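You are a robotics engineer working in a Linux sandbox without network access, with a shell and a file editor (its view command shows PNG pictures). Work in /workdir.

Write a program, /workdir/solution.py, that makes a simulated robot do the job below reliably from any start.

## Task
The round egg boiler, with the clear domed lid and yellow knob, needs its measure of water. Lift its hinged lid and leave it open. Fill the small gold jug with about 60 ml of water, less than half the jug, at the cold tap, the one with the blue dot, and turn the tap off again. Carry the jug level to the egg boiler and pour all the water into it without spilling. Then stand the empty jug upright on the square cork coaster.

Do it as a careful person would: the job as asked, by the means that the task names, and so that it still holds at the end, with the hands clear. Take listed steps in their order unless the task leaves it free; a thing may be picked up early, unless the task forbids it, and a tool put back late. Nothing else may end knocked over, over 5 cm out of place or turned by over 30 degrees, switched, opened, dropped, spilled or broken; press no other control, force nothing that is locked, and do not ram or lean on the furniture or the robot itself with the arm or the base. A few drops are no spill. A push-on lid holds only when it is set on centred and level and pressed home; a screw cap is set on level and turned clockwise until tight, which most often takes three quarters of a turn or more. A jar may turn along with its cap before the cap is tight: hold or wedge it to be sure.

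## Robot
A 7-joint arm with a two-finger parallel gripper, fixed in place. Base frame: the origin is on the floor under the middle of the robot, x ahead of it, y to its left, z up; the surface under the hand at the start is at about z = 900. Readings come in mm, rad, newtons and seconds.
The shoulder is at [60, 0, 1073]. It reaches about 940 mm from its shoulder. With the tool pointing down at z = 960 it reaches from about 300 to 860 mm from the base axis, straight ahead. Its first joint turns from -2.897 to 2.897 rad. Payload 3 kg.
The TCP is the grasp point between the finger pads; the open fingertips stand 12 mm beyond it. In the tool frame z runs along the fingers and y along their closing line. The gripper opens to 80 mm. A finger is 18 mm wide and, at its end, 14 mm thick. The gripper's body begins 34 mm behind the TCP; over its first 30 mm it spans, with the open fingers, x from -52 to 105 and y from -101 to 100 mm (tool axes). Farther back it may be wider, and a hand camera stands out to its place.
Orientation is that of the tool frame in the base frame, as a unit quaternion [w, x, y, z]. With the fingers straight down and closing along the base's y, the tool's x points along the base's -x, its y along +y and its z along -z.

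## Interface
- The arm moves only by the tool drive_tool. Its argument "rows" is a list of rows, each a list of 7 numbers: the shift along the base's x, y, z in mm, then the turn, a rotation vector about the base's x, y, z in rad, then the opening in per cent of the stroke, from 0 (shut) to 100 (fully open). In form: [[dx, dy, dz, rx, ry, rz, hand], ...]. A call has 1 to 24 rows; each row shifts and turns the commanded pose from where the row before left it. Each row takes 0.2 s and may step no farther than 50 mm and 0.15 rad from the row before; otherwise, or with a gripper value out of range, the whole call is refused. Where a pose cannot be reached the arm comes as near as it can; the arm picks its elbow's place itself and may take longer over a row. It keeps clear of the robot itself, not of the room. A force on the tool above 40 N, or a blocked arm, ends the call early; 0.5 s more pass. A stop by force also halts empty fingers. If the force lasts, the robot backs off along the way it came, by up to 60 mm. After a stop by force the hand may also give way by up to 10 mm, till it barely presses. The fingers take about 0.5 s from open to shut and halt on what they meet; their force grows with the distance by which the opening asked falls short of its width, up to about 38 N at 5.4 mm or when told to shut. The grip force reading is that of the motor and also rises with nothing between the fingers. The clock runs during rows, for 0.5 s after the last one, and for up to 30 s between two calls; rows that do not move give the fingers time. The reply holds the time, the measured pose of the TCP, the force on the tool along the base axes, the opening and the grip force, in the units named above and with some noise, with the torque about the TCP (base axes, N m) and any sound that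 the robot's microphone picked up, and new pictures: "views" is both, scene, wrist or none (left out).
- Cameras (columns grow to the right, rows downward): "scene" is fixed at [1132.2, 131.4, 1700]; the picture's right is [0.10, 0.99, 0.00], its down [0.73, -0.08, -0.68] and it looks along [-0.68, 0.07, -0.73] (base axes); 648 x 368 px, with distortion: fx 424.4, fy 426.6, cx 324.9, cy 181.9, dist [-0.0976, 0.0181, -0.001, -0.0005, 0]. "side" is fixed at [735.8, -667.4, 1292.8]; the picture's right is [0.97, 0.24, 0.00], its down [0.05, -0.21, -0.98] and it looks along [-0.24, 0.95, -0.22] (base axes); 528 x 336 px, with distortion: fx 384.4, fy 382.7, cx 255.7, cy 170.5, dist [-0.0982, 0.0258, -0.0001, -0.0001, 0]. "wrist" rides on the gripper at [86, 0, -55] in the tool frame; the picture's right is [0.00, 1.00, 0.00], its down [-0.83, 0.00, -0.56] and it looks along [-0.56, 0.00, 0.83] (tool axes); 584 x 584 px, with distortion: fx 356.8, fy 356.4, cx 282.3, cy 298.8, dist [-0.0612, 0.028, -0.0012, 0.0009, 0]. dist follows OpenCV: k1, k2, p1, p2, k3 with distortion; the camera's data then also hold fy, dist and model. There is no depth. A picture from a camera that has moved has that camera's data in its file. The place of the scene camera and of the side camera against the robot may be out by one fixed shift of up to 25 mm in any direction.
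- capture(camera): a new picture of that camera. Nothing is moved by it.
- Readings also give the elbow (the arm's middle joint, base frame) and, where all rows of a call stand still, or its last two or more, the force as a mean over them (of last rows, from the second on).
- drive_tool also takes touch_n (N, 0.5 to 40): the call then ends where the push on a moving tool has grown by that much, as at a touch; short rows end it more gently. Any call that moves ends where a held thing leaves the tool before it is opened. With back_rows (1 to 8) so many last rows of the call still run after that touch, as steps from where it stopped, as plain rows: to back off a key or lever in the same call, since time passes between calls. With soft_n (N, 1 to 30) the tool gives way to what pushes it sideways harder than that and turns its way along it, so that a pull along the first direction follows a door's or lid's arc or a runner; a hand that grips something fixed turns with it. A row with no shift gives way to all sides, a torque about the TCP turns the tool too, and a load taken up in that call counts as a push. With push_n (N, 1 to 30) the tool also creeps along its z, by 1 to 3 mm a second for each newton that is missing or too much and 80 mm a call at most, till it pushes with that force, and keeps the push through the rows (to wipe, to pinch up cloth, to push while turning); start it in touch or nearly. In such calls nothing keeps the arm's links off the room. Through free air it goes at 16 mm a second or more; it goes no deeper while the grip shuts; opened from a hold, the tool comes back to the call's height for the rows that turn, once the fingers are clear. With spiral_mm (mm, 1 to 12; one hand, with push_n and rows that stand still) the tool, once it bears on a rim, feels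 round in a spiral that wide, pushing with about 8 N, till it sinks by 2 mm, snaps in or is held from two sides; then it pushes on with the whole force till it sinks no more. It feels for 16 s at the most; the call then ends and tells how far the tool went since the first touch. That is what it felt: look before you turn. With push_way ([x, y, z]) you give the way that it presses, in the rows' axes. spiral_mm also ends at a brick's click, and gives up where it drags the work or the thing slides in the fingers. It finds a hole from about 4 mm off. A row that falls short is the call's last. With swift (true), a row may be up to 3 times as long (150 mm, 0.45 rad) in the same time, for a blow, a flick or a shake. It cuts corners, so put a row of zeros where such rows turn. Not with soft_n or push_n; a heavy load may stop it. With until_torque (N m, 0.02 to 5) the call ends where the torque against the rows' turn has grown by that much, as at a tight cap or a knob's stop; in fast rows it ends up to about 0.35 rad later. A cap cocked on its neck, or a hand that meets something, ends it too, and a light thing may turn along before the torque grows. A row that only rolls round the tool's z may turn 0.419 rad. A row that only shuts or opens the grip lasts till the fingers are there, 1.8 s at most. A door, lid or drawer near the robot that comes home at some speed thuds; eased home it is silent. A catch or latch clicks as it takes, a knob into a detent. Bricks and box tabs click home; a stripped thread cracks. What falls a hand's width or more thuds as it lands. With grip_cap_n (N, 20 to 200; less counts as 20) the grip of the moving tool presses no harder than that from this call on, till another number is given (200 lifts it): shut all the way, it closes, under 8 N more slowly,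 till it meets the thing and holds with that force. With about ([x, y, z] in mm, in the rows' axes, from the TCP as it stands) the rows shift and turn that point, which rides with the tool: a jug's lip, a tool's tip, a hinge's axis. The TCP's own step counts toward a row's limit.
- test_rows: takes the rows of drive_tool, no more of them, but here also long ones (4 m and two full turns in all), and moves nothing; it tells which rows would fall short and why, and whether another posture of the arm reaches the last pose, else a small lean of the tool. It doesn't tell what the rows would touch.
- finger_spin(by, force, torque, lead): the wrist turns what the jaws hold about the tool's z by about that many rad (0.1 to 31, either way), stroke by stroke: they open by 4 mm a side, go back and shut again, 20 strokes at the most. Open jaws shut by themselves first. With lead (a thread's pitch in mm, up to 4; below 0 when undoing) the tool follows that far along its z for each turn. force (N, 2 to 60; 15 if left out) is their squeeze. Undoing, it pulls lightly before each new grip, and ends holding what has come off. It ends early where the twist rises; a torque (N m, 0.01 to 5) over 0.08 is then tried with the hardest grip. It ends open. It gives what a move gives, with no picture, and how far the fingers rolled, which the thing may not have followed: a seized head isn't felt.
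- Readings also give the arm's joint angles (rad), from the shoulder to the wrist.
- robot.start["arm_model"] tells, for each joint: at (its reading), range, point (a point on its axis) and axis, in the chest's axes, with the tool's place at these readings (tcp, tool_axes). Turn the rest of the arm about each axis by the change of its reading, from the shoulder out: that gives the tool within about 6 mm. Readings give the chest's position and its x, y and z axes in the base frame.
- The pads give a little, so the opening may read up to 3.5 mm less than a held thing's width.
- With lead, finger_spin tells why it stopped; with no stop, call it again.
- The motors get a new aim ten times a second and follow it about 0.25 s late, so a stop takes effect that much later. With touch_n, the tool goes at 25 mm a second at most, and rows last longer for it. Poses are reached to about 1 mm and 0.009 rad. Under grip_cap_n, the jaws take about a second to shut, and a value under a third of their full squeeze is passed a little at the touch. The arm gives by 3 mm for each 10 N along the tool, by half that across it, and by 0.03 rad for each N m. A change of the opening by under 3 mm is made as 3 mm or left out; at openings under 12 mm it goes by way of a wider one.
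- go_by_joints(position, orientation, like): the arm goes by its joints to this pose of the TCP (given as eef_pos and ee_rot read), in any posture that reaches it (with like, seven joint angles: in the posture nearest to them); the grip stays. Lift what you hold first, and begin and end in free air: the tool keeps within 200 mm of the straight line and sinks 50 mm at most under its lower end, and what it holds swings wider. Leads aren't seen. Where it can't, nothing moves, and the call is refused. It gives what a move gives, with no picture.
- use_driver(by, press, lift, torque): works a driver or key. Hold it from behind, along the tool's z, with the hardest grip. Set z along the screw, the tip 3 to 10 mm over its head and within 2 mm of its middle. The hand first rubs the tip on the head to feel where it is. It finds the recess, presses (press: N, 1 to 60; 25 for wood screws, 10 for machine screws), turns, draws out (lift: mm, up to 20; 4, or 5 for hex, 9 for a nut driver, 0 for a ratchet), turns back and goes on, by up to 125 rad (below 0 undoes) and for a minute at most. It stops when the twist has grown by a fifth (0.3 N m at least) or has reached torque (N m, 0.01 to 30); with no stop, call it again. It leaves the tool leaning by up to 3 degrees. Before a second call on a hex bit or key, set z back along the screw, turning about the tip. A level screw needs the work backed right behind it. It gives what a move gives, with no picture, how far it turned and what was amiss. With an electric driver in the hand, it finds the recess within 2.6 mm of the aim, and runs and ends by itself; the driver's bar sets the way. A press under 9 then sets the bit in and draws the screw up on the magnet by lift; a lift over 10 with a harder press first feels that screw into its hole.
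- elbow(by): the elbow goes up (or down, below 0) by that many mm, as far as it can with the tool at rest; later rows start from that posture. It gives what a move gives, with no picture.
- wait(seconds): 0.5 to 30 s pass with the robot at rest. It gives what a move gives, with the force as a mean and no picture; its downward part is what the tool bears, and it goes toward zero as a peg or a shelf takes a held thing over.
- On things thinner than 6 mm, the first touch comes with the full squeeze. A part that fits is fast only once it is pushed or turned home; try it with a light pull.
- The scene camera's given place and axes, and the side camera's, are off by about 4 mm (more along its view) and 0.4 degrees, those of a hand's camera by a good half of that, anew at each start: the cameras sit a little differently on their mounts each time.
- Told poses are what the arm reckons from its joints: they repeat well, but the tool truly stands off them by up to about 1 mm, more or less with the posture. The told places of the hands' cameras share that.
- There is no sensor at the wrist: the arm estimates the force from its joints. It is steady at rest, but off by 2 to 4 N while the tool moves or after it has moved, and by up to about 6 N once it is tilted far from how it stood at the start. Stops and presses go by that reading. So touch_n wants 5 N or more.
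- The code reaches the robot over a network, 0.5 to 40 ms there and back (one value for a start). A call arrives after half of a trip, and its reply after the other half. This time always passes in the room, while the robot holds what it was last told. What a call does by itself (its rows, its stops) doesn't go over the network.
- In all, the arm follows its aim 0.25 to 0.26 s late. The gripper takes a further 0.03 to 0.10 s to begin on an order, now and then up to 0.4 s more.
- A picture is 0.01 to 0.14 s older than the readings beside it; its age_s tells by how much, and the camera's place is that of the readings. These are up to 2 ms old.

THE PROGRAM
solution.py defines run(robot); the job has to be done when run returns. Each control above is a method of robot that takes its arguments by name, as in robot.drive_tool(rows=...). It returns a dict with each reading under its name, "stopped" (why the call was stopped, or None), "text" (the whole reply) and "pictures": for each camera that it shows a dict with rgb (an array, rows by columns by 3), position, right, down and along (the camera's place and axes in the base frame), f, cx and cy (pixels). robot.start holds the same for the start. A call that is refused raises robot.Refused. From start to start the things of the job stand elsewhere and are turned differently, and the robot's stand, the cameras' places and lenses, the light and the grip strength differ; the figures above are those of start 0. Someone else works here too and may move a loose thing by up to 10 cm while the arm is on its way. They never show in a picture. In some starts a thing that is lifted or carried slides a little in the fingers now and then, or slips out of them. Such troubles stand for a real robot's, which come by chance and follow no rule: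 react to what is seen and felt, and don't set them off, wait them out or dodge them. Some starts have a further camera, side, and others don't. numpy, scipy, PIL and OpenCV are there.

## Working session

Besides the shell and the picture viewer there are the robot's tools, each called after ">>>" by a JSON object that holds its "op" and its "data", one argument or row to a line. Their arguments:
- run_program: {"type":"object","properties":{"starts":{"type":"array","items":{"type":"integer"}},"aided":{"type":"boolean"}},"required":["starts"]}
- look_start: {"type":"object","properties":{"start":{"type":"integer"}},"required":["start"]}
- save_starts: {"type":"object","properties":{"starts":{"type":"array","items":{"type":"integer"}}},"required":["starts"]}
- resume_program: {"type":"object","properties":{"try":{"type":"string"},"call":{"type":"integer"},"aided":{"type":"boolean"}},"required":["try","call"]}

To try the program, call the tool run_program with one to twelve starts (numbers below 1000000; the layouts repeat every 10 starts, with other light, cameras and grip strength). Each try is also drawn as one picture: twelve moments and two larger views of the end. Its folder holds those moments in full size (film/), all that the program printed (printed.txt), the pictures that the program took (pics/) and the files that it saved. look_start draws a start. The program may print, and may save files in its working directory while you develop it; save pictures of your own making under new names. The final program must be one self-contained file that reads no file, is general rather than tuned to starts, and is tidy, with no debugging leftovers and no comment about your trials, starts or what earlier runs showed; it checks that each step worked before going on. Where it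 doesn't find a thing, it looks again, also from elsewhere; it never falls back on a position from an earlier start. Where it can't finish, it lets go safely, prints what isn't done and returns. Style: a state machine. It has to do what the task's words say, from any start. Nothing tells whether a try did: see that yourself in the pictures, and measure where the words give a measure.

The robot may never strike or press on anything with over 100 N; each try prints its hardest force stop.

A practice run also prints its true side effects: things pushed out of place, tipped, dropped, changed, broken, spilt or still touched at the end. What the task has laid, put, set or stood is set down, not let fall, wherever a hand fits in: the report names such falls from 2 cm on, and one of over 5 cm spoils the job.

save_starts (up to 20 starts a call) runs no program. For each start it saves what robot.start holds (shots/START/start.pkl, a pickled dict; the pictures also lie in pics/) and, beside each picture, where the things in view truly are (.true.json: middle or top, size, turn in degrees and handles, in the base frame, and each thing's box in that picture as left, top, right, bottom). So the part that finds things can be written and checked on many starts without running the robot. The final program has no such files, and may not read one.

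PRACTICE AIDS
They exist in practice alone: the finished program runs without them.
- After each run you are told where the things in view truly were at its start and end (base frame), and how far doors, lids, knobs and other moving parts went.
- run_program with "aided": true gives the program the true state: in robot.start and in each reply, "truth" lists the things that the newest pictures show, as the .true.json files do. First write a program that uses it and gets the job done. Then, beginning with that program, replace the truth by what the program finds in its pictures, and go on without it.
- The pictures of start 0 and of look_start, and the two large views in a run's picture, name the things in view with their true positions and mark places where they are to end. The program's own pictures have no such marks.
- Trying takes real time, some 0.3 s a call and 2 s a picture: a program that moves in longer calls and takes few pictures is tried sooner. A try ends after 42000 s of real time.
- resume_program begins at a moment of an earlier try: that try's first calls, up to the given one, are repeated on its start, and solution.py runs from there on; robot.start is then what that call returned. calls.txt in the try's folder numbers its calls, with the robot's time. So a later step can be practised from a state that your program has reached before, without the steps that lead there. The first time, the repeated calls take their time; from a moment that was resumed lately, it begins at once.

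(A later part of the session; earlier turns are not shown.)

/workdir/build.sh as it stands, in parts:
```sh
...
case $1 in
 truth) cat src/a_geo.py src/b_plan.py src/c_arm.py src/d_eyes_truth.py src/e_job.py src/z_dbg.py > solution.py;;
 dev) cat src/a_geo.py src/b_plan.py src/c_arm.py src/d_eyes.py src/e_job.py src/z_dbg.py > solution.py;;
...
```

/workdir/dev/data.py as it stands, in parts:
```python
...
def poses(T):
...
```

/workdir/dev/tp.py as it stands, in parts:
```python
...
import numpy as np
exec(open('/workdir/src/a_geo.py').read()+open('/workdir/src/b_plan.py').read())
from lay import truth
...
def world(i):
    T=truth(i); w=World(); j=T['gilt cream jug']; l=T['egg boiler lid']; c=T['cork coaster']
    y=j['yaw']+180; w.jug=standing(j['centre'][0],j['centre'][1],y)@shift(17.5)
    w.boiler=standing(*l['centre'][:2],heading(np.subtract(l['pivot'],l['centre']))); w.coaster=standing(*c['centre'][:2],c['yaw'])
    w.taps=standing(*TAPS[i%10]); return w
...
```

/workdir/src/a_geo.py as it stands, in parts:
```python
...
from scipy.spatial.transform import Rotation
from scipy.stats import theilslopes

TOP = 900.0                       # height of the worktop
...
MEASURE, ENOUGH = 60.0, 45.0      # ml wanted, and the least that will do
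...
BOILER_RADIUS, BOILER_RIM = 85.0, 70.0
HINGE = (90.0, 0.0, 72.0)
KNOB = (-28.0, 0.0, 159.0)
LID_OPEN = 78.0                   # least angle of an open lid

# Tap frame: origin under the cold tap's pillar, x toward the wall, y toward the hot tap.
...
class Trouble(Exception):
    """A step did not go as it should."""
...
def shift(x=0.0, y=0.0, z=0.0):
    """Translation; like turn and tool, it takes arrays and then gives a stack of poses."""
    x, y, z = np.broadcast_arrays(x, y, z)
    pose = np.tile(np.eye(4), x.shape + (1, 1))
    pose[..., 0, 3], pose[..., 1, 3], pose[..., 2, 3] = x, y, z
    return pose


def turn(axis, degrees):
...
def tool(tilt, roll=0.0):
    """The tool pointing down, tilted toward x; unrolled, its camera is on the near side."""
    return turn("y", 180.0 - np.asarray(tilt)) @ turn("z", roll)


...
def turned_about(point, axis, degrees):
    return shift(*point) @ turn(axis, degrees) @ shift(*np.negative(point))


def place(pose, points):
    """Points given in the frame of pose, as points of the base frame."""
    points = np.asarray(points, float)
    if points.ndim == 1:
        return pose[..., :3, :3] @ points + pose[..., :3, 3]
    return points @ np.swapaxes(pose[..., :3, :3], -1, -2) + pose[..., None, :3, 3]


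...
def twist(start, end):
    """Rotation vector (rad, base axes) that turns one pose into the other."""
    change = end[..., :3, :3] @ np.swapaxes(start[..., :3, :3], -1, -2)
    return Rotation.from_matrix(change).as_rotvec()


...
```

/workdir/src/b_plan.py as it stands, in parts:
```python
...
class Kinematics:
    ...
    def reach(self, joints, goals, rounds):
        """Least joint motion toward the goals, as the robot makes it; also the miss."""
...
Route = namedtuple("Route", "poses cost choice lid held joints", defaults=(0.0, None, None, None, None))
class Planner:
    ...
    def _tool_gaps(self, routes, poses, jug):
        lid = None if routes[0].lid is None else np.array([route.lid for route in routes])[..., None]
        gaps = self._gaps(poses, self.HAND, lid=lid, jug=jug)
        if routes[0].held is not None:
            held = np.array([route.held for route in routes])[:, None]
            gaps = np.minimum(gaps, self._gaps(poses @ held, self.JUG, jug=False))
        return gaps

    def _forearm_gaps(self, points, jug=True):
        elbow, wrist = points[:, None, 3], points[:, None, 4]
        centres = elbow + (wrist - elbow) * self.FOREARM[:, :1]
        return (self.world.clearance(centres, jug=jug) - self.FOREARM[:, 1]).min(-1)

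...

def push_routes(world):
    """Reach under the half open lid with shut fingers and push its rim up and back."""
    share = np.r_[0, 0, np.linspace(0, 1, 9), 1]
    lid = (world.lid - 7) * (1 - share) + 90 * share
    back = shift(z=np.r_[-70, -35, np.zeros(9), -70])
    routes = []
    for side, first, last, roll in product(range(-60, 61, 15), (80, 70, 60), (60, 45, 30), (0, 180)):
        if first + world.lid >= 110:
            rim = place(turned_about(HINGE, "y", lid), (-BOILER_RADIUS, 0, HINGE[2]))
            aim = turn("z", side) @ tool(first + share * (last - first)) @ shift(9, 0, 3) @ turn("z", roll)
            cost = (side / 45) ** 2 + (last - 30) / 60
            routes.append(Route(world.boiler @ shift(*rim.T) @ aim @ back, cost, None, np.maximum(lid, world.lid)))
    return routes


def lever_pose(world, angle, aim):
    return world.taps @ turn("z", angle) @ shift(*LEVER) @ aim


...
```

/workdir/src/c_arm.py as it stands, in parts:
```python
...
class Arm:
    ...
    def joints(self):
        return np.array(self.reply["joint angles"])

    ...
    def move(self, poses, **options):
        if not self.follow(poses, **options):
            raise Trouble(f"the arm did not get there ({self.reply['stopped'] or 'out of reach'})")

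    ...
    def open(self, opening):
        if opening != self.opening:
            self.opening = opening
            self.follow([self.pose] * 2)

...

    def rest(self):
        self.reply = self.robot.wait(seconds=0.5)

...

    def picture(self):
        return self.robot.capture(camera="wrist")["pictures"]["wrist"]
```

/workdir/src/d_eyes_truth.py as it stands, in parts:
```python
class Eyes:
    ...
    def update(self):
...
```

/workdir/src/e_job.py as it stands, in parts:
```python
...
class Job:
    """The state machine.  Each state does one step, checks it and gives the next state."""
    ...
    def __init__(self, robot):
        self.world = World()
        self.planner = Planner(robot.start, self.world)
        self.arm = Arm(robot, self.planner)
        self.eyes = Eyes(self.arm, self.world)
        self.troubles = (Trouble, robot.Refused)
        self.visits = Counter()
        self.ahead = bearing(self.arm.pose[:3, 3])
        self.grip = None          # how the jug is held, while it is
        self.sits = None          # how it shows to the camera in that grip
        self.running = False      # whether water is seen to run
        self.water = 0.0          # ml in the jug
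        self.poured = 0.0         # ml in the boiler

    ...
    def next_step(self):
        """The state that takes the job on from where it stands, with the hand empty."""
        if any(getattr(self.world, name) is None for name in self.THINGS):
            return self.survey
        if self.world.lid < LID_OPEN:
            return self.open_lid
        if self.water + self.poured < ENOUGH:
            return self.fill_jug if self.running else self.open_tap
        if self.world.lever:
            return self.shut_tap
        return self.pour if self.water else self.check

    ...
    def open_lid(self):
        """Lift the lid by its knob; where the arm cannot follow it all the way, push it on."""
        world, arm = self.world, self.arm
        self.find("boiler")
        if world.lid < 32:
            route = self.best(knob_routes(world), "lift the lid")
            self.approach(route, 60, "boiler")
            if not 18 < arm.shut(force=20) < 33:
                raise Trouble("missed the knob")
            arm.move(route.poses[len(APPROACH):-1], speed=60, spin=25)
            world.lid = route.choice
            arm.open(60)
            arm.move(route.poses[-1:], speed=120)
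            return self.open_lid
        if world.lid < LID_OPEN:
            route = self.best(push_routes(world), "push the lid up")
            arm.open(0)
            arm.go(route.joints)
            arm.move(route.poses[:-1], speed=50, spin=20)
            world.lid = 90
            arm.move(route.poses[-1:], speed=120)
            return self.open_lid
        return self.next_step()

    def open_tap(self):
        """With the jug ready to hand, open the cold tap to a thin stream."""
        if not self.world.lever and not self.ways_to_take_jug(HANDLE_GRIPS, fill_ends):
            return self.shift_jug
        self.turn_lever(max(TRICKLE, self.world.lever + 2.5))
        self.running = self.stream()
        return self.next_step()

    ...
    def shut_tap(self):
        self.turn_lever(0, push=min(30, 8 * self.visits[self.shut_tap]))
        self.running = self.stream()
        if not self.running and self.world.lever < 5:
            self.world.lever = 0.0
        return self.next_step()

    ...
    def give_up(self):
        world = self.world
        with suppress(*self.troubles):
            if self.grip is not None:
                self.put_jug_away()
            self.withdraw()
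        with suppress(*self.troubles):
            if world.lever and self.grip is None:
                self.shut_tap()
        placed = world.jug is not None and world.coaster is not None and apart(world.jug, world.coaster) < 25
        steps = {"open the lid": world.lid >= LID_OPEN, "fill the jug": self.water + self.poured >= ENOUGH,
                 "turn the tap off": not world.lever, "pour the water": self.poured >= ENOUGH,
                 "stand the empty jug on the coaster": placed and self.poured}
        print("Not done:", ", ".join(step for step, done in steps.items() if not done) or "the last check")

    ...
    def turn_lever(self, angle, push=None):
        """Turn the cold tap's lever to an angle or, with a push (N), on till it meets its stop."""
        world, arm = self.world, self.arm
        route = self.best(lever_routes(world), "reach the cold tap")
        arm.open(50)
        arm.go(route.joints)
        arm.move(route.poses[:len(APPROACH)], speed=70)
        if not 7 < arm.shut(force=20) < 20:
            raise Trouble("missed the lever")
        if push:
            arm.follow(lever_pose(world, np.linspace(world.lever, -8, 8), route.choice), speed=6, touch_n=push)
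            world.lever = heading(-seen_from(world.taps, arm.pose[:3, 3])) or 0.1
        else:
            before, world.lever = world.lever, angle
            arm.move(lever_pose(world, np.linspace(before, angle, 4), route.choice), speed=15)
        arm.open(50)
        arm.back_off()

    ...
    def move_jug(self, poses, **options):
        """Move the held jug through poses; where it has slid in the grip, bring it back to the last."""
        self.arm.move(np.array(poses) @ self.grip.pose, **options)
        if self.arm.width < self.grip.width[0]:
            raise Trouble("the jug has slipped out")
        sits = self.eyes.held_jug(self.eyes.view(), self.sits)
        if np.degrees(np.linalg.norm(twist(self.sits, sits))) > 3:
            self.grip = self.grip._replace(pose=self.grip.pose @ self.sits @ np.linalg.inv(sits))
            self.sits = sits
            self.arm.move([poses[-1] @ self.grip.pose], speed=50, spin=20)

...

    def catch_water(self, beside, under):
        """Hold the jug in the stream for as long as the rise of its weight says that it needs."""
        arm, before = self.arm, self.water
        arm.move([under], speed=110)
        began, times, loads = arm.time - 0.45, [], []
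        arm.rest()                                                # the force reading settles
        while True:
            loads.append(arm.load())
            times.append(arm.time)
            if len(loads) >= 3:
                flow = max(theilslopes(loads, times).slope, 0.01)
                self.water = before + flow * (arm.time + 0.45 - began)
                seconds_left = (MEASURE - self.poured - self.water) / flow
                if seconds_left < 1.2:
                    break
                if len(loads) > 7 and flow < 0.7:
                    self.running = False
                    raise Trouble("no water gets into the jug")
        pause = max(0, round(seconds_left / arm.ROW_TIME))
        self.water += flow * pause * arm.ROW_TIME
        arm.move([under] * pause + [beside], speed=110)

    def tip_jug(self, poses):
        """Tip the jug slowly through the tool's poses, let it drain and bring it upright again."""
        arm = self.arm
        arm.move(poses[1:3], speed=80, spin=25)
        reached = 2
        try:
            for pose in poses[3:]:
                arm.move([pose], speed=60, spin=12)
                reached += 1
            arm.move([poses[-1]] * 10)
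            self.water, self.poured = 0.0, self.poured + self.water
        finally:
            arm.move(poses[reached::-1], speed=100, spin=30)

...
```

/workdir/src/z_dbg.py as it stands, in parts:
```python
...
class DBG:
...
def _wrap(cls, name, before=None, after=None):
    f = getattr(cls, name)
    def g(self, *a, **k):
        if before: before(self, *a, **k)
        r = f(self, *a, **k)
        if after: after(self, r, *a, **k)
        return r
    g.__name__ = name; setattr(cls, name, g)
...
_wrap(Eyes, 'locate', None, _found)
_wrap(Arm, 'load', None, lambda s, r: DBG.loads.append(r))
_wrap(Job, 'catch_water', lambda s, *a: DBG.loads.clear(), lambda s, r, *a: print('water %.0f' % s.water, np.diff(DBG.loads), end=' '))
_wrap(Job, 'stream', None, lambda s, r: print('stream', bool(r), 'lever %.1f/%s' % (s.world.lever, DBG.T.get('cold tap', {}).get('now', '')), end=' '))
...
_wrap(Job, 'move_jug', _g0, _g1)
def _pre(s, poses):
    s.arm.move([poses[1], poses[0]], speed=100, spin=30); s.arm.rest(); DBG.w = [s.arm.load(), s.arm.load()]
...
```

>>> {"op": "resume_program", "data": {
  "try": "runs/020_start38",
  "call": 40
}}

```text
start 38: the program ran to its end; ended at 65 s after 3 calls; force stops 0; side effects: egg lid is still touched; picture: runs/023_start38/film.png
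truly, at the start (base frame, mm): egg boiler lid middle [510.0, 603.0, 1014.0], turned to -0.0 degrees (shut 0.0, open 95.0); gilt cream jug middle [684.0, 494.0, 943.0], turned -92.0 degrees; egg boiler middle [510.0, 598.0, 935.0], turned -12.0 degrees; cork coaster middle [464.0, 317.0, 902.0], turned 154.0 degrees
truly, at the end (base frame, mm): egg boiler lid middle [542.0, 739.0, 1060.0], turned to 95.0 degrees (shut 0.0, open 95.0); gilt cream jug middle [684.0, 494.0, 943.0], turned -92.0 degrees; egg boiler middle [509.0, 600.0, 936.0], turned -14.0 degrees; cork coaster middle [464.0, 317.0, 902.0], turned 154.0 degrees; egg boiler cord middle [570.0, 755.0, 951.0]; egg boiler plug middle [462.0, 760.0, 921.0], turned 91.0 degrees; egg boiler switch middle [475.0, 512.0, 932.0], turned to 0.0 degrees (shut 0.0, open 18.0); round mirror middle [580.0, 995.0, 1151.0], turned to -0.0 degrees (shut -25.0, open 15.0); mirror stand middle [580.0, 995.0, 1041.0], turned 90.0 degrees; cold tap middle [150.0, 755.0, 1035.0], turned to 0.0 degrees (shut 0.0, open 90.0); second net curtain middle [500.0, 1088.0, 1159.0], turned to -0.0 degrees (shut -4.0, open 80.0); tied bunch of daffodils middle [222.0, 968.0, 1087.0], turned 90.0 degrees; kitchen roll holder middle [915.0, 740.0, 1057.0], turned 90.0 degrees; white flower jug middle [245.0, 982.0, 999.0], turned -32.0 degrees
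truly, parts that move: egg boiler lid turns from 0 (shut) to 95 (open) degrees: -0 at the start, -0 to 95 on the way, 95 at the end; egg boiler switch turns from 0 (shut) to 18 (open) degrees: 0 at the start, 0 to 0 on the way, 0 at the end; round mirror turns from -25 (shut) to 15 (open) degrees: -0 at the start, -0 to -0 on the way, -0 at the end; cold tap turns from 0 (shut) to 90 (open) degrees: 0 at the start, 0 to 0 on the way, 0 at the end; second net curtain turns from -4 (shut) to 80 (open) degrees: -0 at the start, -0 to -0 on the way, -0 at the end
64.9 [528.9, 689.1, 1136.1] [-0.359, 0.605, 0.62, 0.348] [-0.3, 0.3, -4.5] [1.332, 0.681, -0.628, 1.316, 1.531, 0.85, 1.623]
```

>>> {"op": "resume_program", "data": {
  "try": "runs/020_start38",
  "call": 42
}}

```text
start 38: the program ran to its end; ended at 68 s after 3 calls; force stops 0; side effects: egg boiler plug tipped; picture: runs/024_start38/film.png
truly, at the start (base frame, mm): egg boiler lid middle [510.0, 603.0, 1014.0], turned to -0.0 degrees (shut 0.0, open 95.0); gilt cream jug middle [684.0, 494.0, 943.0], turned -92.0 degrees; egg boiler middle [510.0, 598.0, 935.0], turned -12.0 degrees; cork coaster middle [464.0, 317.0, 902.0], turned 154.0 degrees
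truly, at the end (base frame, mm): egg boiler lid middle [626.0, 722.0, 1062.0], turned to 89.3 degrees (shut 0.0, open 95.0); gilt cream jug middle [684.0, 494.0, 943.0], turned -92.0 degrees; egg boiler middle [547.0, 612.0, 935.0], turned -36.0 degrees; cork coaster middle [464.0, 317.0, 902.0], turned 154.0 degrees; egg boiler switch middle [482.0, 543.0, 932.0], turned to 0.0 degrees (shut 0.0, open 18.0); egg boiler cord middle [669.0, 727.0, 937.0]; egg boiler plug middle [577.0, 786.0, 921.0], turned 53.0 degrees; round mirror middle [580.0, 995.0, 1151.0], turned to -0.0 degrees (shut -25.0, open 15.0); cold tap middle [150.0, 755.0, 1035.0], turned to 0.0 degrees (shut 0.0, open 90.0); mirror stand middle [580.0, 995.0, 1041.0], turned 90.0 degrees
truly, parts that move: egg boiler lid turns from 0 (shut) to 95 (open) degrees: -0 at the start, -0 to 95 on the way, 89.3 at the end; egg boiler switch turns from 0 (shut) to 18 (open) degrees: 0 at the start, 0 to 0 on the way, 0 at the end; round mirror turns from -25 (shut) to 15 (open) degrees: -0 at the start, -0 to -0 on the way, -0 at the end; cold tap turns from 0 (shut) to 90 (open) degrees: 0 at the start, 0 to 0 on the way, 0 at the end; second net curtain turns from -4 (shut) to 80 (open) degrees: -0 at the start, -0 to -0 on the way, -0 at the end
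67.8 [529.7, 629.2, 1171.4] [-0.356, 0.604, 0.621, 0.35] [-1.2, -0.4, -1.0] [1.386, 0.499, -0.702, 1.51, 1.477, 0.887, 1.573]
```

>>> {"op": "resume_program", "data": {
  "try": "runs/020_start38",
  "call": 43
}}

```text
start 38: the program ran to its end; ended at 70 s after 3 calls; force stops 0; side effects: egg boiler plug tipped; picture: runs/025_start38/film.png
truly, at the start (base frame, mm): egg boiler lid middle [510.0, 603.0, 1014.0], turned to -0.0 degrees (shut 0.0, open 95.0); gilt cream jug middle [684.0, 494.0, 943.0], turned -92.0 degrees; egg boiler middle [510.0, 598.0, 935.0], turned -12.0 degrees; cork coaster middle [464.0, 317.0, 902.0], turned 154.0 degrees
truly, at the end (base frame, mm): egg boiler lid middle [626.0, 722.0, 1062.0], turned to 89.3 degrees (shut 0.0, open 95.0); gilt cream jug middle [684.0, 494.0, 943.0], turned -92.0 degrees; egg boiler middle [547.0, 612.0, 935.0], turned -36.0 degrees; cork coaster middle [464.0, 317.0, 902.0], turned 154.0 degrees; egg boiler switch middle [482.0, 543.0, 932.0], turned to 0.0 degrees (shut 0.0, open 18.0); cold tap middle [150.0, 755.0, 1035.0], turned to 0.0 degrees (shut 0.0, open 90.0)
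truly, parts that move: egg boiler lid turns from 0 (shut) to 95 (open) degrees: -0 at the start, -0 to 95 on the way, 89.3 at the end; egg boiler switch turns from 0 (shut) to 18 (open) degrees: 0 at the start, 0 to 0 on the way, 0 at the end; round mirror turns from -25 (shut) to 15 (open) degrees: -0 at the start, -0 to -0 on the way, -0 at the end; cold tap turns from 0 (shut) to 90 (open) degrees: 0 at the start, 0 to 0 on the way, 0 at the end; second net curtain turns from -4 (shut) to 80 (open) degrees: -0 at the start, -0 to -0 on the way, -0 at the end
69.8 [427.2, 600.5, 1306.9] [-0.122, 0.03, 0.937, 0.325] [-0.1, 1.2, 0.0] [1.161, 0.267, -0.342, 1.312, 0.731, 1.257, 0.791]
```

```bash
cd /workdir; cat > solution.py <<'E'
import numpy as np
def run(robot):
    def show(r):
        T={t['name']:t for t in robot.capture(camera='wrist').get('truth',[])}
        T.update({t['name']:t for t in robot.capture(camera='scene').get('truth',[])})
        print(round(r['t'],1),r['eef_pos'],r['force'],r['grip_width'],[(n,T[n]['centre'],T[n].get('yaw',T[n].get('now'))) for n in ('egg boiler','egg boiler lid','egg boiler plug') if n in T])
    d=(np.array([529.7,629.2,1171.4])-[528.9,689.1,1136.1])/5
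    for k in range(5): show(robot.drive_tool(rows=[[*d,0,0,0,0]]))
    for o in (30,60,100): show(robot.drive_tool(rows=[[0,0,0,0,0,0,o]]))
E
```

```text
(no output)
```

>>> {"op": "resume_program", "data": {
  "try": "runs/020_start38",
  "call": 40,
  "aided": true
}}

```text
start 38: the program ran to its end; ended at 73 s after 24 calls; force stops 0; side effects: none; picture: runs/026_start38/film.png
truly, at the start (base frame, mm): egg boiler lid middle [510.0, 603.0, 1014.0], turned to -0.0 degrees (shut 0.0, open 95.0); gilt cream jug middle [684.0, 494.0, 943.0], turned -92.0 degrees; egg boiler middle [510.0, 598.0, 935.0], turned -12.0 degrees; cork coaster middle [464.0, 317.0, 902.0], turned 154.0 degrees
truly, at the end (base frame, mm): egg boiler lid middle [546.0, 739.0, 1058.0], turned to 94.7 degrees (shut 0.0, open 95.0); gilt cream jug middle [684.0, 494.0, 943.0], turned -92.0 degrees; egg boiler middle [511.0, 599.0, 935.0], turned -14.0 degrees; cork coaster middle [464.0, 317.0, 902.0], turned 154.0 degrees; egg boiler cord middle [572.0, 755.0, 948.0]; egg boiler switch middle [476.0, 512.0, 932.0], turned to 0.0 degrees (shut 0.0, open 18.0); egg boiler plug middle [462.0, 760.0, 921.0], turned 91.0 degrees; round mirror middle [580.0, 995.0, 1151.0], turned to -0.0 degrees (shut -25.0, open 15.0); cold tap middle [150.0, 755.0, 1035.0], turned to 0.0 degrees (shut 0.0, open 90.0); mirror stand middle [580.0, 995.0, 1041.0], turned 90.0 degrees
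truly, parts that move: egg boiler lid turns from 0 (shut) to 95 (open) degrees: -0 at the start, -0 to 95 on the way, 94.7 at the end; egg boiler switch turns from 0 (shut) to 18 (open) degrees: 0 at the start, 0 to 0 on the way, 0 at the end; round mirror turns from -25 (shut) to 15 (open) degrees: -0 at the start, -0 to -0 on the way, -0 at the end; cold tap turns from 0 (shut) to 90 (open) degrees: 0 at the start, 0 to 0 on the way, 0 at the end; second net curtain turns from -4 (shut) to 80 (open) degrees: -0 at the start, -0 to -0 on the way, -0 at the end
65.6 [528.8, 677.5, 1143.8] [0.1, 2.3, -3.5] 0.0 [('egg boiler', [510.0, 598.0, 939.0], -15.0), ('egg boiler lid', [544.0, 731.0, 1069.0], 95.0), ('egg boiler plug', [460.0, 760.0, 922.0], 91.0)]
66.5 [529.0, 665.1, 1152.0] [-0.8, 2.1, 0.1] 0.0 [('egg boiler', [511.0, 599.0, 935.0], -14.0), ('egg boiler lid', [546.0, 739.0, 1058.0], 94.6), ('egg boiler plug', [462.0, 760.0, 921.0], 91.0)]
67.5 [528.9, 653.3, 1158.2] [-1.1, -0.3, -0.8] 0.0 [('egg boiler', [511.0, 599.0, 935.0], -14.0), ('egg boiler lid', [546.0, 739.0, 1058.0], 94.7), ('egg boiler plug', [462.0, 760.0, 921.0], 91.0)]
68.4 [529.4, 641.1, 1166.1] [-0.8, 0.6, 0.2] 0.0 [('egg boiler', [511.0, 599.0, 935.0], -14.0), ('egg boiler lid', [546.0, 739.0, 1058.0], 94.7), ('egg boiler plug', [462.0, 760.0, 921.0], 91.0)]
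69.4 [529.2, 629.3, 1173.5] [-0.5, 0.2, -1.5] 0.0 [('egg boiler', [511.0, 599.0, 935.0], -14.0), ('egg boiler lid', [546.0, 739.0, 1058.0], 94.7), ('egg boiler plug', [462.0, 760.0, 921.0], 91.0)]
70.5 [529.4, 629.3, 1173.4] [-0.5, 0.2, -1.6] 24.0 [('egg boiler', [511.0, 599.0, 935.0], -14.0), ('egg boiler lid', [546.0, 739.0, 1058.0], 94.7), ('egg boiler plug', [462.0, 760.0, 921.0], 91.0)]
71.5 [529.4, 629.3, 1173.5] [-0.5, 0.2, -1.6] 48.0 [('egg boiler', [511.0, 599.0, 935.0], -14.0), ('egg boiler lid', [546.0, 739.0, 1058.0], 94.7), ('egg boiler plug', [462.0, 760.0, 921.0], 91.0)]
72.5 [529.4, 629.3, 1173.5] [-0.5, 0.2, -1.6] 79.9 [('egg boiler', [511.0, 599.0, 935.0], -14.0), ('egg boiler lid', [546.0, 739.0, 1058.0], 94.7), ('egg boiler plug', [462.0, 760.0, 921.0], 91.0)]
```

```bash
cd /workdir; python3 - <<'E'
def edit(f,pairs):
    s=open(f).read()
    for a,b in pairs:
        if isinstance(a,tuple):
            i=s.index(a[0]); j=s.index(a[1],i); s=s[:i]+b+s[j:]
        else:
            assert s.count(a)==1,(s.count(a),a); s=s.replace(a,b)
    open(f,'w').write(s)
edit('src/b_plan.py',[(('def push_routes','def lever_pose'),'''def push_routes(world):
    """Reach under the half open lid with shut fingers, bear its rim up and back, and drop clear."""
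    share = np.r_[0, 0, np.linspace(0, 1, 9), 1, 1]
    lid = (world.lid - 7) * (1 - share) + LID_PUSHED * share
    rim = place(turned_about(HINGE, "y", lid), (-BOILER_RADIUS, 0, HINGE[2]))
    from_rim = shift(np.r_[np.full(11, 9), 25, 25], 0, np.r_[-67, -32, np.full(9, 3), -3, -67])
    routes = []
    for side, first, last, roll in product(range(-60, 61, 15), (80, 70, 60), (60, 45, 30), (0, 180)):
        if first + world.lid >= 110:
            aim = turn("z", side) @ tool(first + share * (last - first)) @ from_rim @ turn("z", roll)
            cost = (side / 45) ** 2 + (last - 30) / 30
            routes.append(Route(world.boiler @ shift(*rim.T) @ aim, cost, None, np.maximum(lid, world.lid)))
    return routes


''')])
edit('src/a_geo.py',[('''LID_OPEN = 78.0                   # least angle of an open lid
''','''LID_OPEN, LID_PUSHED = 78.0, 86.0                                 # least angle of an open lid, and the aim
'''),('from scipy.stats import theilslopes\n','')])
edit('src/c_arm.py',[(('    def rest(self):','    def picture'),'''    def weigh(self):
        """The time and the mean force on the resting tool."""
        self.reply = self.robot.wait(seconds=0.5)
        return np.r_[self.time, self.reply["mean force"]]

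''')])
edit('src/e_job.py',[
('''            arm.move(route.poses[:-1], speed=50, spin=20)
            world.lid = 90
            arm.move(route.poses[-1:], speed=120)
''','''            arm.move(route.poses[:-1], speed=50, spin=20)
            world.lid = LID_PUSHED
            arm.move(route.poses[-1:], speed=70)
'''),
(('    def catch_water','    def tip_jug'),'''    def catch_water(self, beside, under):
        """Hold the jug in the stream for as long as the rise of its weight says that it needs."""
        arm, before = self.arm, self.water
        arm.move([under], speed=110)
        began, readings, seconds_left = arm.time - 0.45, [], np.inf
        while seconds_left > 1.2:
            readings.append(arm.weigh())
            flow = self.flow(readings)
            if len(readings) > 8 and (flow is None or flow < 0.7):
                self.running = False
                raise Trouble("no water is felt to get into the jug")
            if flow is not None and flow > 0:
                self.water = before + flow * (arm.time + 0.45 - began)
                seconds_left = (MEASURE - self.poured - self.water) / flow
        pause = max(0, round(seconds_left / arm.ROW_TIME))
        self.water += flow * pause * arm.ROW_TIME
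        arm.move([under] * pause + [beside], speed=110)

    @staticmethod
    def flow(readings):
        """The gain in ml a second, or None.  Steps of the reading show sideways too and are left out."""
        seconds, x, y, z = np.diff(readings, axis=0).T
        rates = (-z / 0.00981 / seconds)[np.hypot(x, y) < 0.12]
        if len(rates) < 3:
            return None
        return rates[np.abs(rates - np.sort(rates)[len(rates) // 2]) < 7].mean()

'''),
('twist(self.sits, sits))) > 3:','twist(self.sits, sits))) > 4:'),
('''        self.running = False      # whether water is seen to run
''','''        self.tap_open = False     # whether the cold tap has been turned on and not seen off since
        self.running = False      # whether water is seen to run
'''),
('''        if self.world.lever:
            return self.shut_tap''','''        if self.tap_open:
            return self.shut_tap'''),
('if not self.world.lever and not self.ways','if not self.tap_open and not self.ways'),
('''        if not self.running and self.world.lever < 5:
            self.world.lever = 0.0
''','''        self.tap_open = self.running or self.world.lever > 5
'''),
('if world.lever and self.grip is None:','if self.tap_open and self.grip is None:'),
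('"turn the tap off": not world.lever','"turn the tap off": not self.tap_open'),
(''' or 0.1
''','\n'),
('''            before, world.lever = world.lever, angle
''','''            before, world.lever, self.tap_open = world.lever, angle, True
'''),
])
edit('src/z_dbg.py',[
(('def _pre(s, poses)','def run(robot)'),'''def _rank(s, r, routes, joints=None, near=None, jug=True):
    who = [x.function for x in inspect.stack()[2:5]]
    if r and (who[0] == 'best' and who[1] != 'look' or (who[0] == 'carry_routes' and joints is not None)):
        g = s._tool_gaps(r[:1], r[0].poses[None], jug)[0]; q = r[0].joints[None]; fg = []
        for p in r[0].poses: q, _, pts = s.model.reach(q, p[None], 3); fg.append(s._forearm_gaps(pts, jug)[0])
        if min(g.min(), min(fg)) < 15: print(f'(gap {g.min():.0f}@{g.argmin()}/{len(g)} arm {min(fg):.0f})', end=' ')
_wrap(Planner, 'rank', None, _rank)
'''),
("_wrap(Arm, 'load'","_wrap(Arm, 'weigh'"),
("print('water %.0f' % s.water, np.diff(DBG.loads), end=' '))","(print('water %.0f flow %.1f n %d' % (s.water, Job.flow(DBG.loads), len(DBG.loads)), end=' '), np.save('loads%d.npy' % DBG.n, DBG.loads)))"),
])
E
./build.sh dev; python3 -c "exec(open('solution.py').read())"; export OMP_NUM_THREADS=1; python3 dev/tp.py 0 1 3 4 > /tmp/a & python3 dev/tp.py 6 7 8 9 > /tmp/b; wait; cat /tmp/a /tmp/b | grep knob | sed 's/np.float64//g' | cut -c1-50
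```

```text
knob 126 ((4.4), 45) push 35 1.0 lever 21 1.1 fill
knob 70 ((4.4), 45) push 54 1.3 lever 16 1.1 fill 
knob 11 ((5.3), 36) push 18 2.7 lever 20 1.1 fill 
knob 12 ((5.8), 36) push 10 1.5 lever 12 1.1 fill 
knob 158 ((4.1), 45) push 36 1.0 lever 13 1.1 fill
knob 214 ((3.6), 55) push 74 0.9 lever 20 1.1 fill
knob 32 ((5.3), 36) push 23 3.0 lever 21 1.1 fill 
knob 28 ((4.7), 36) push 21 2.6 lever 16 1.1 fill 
```

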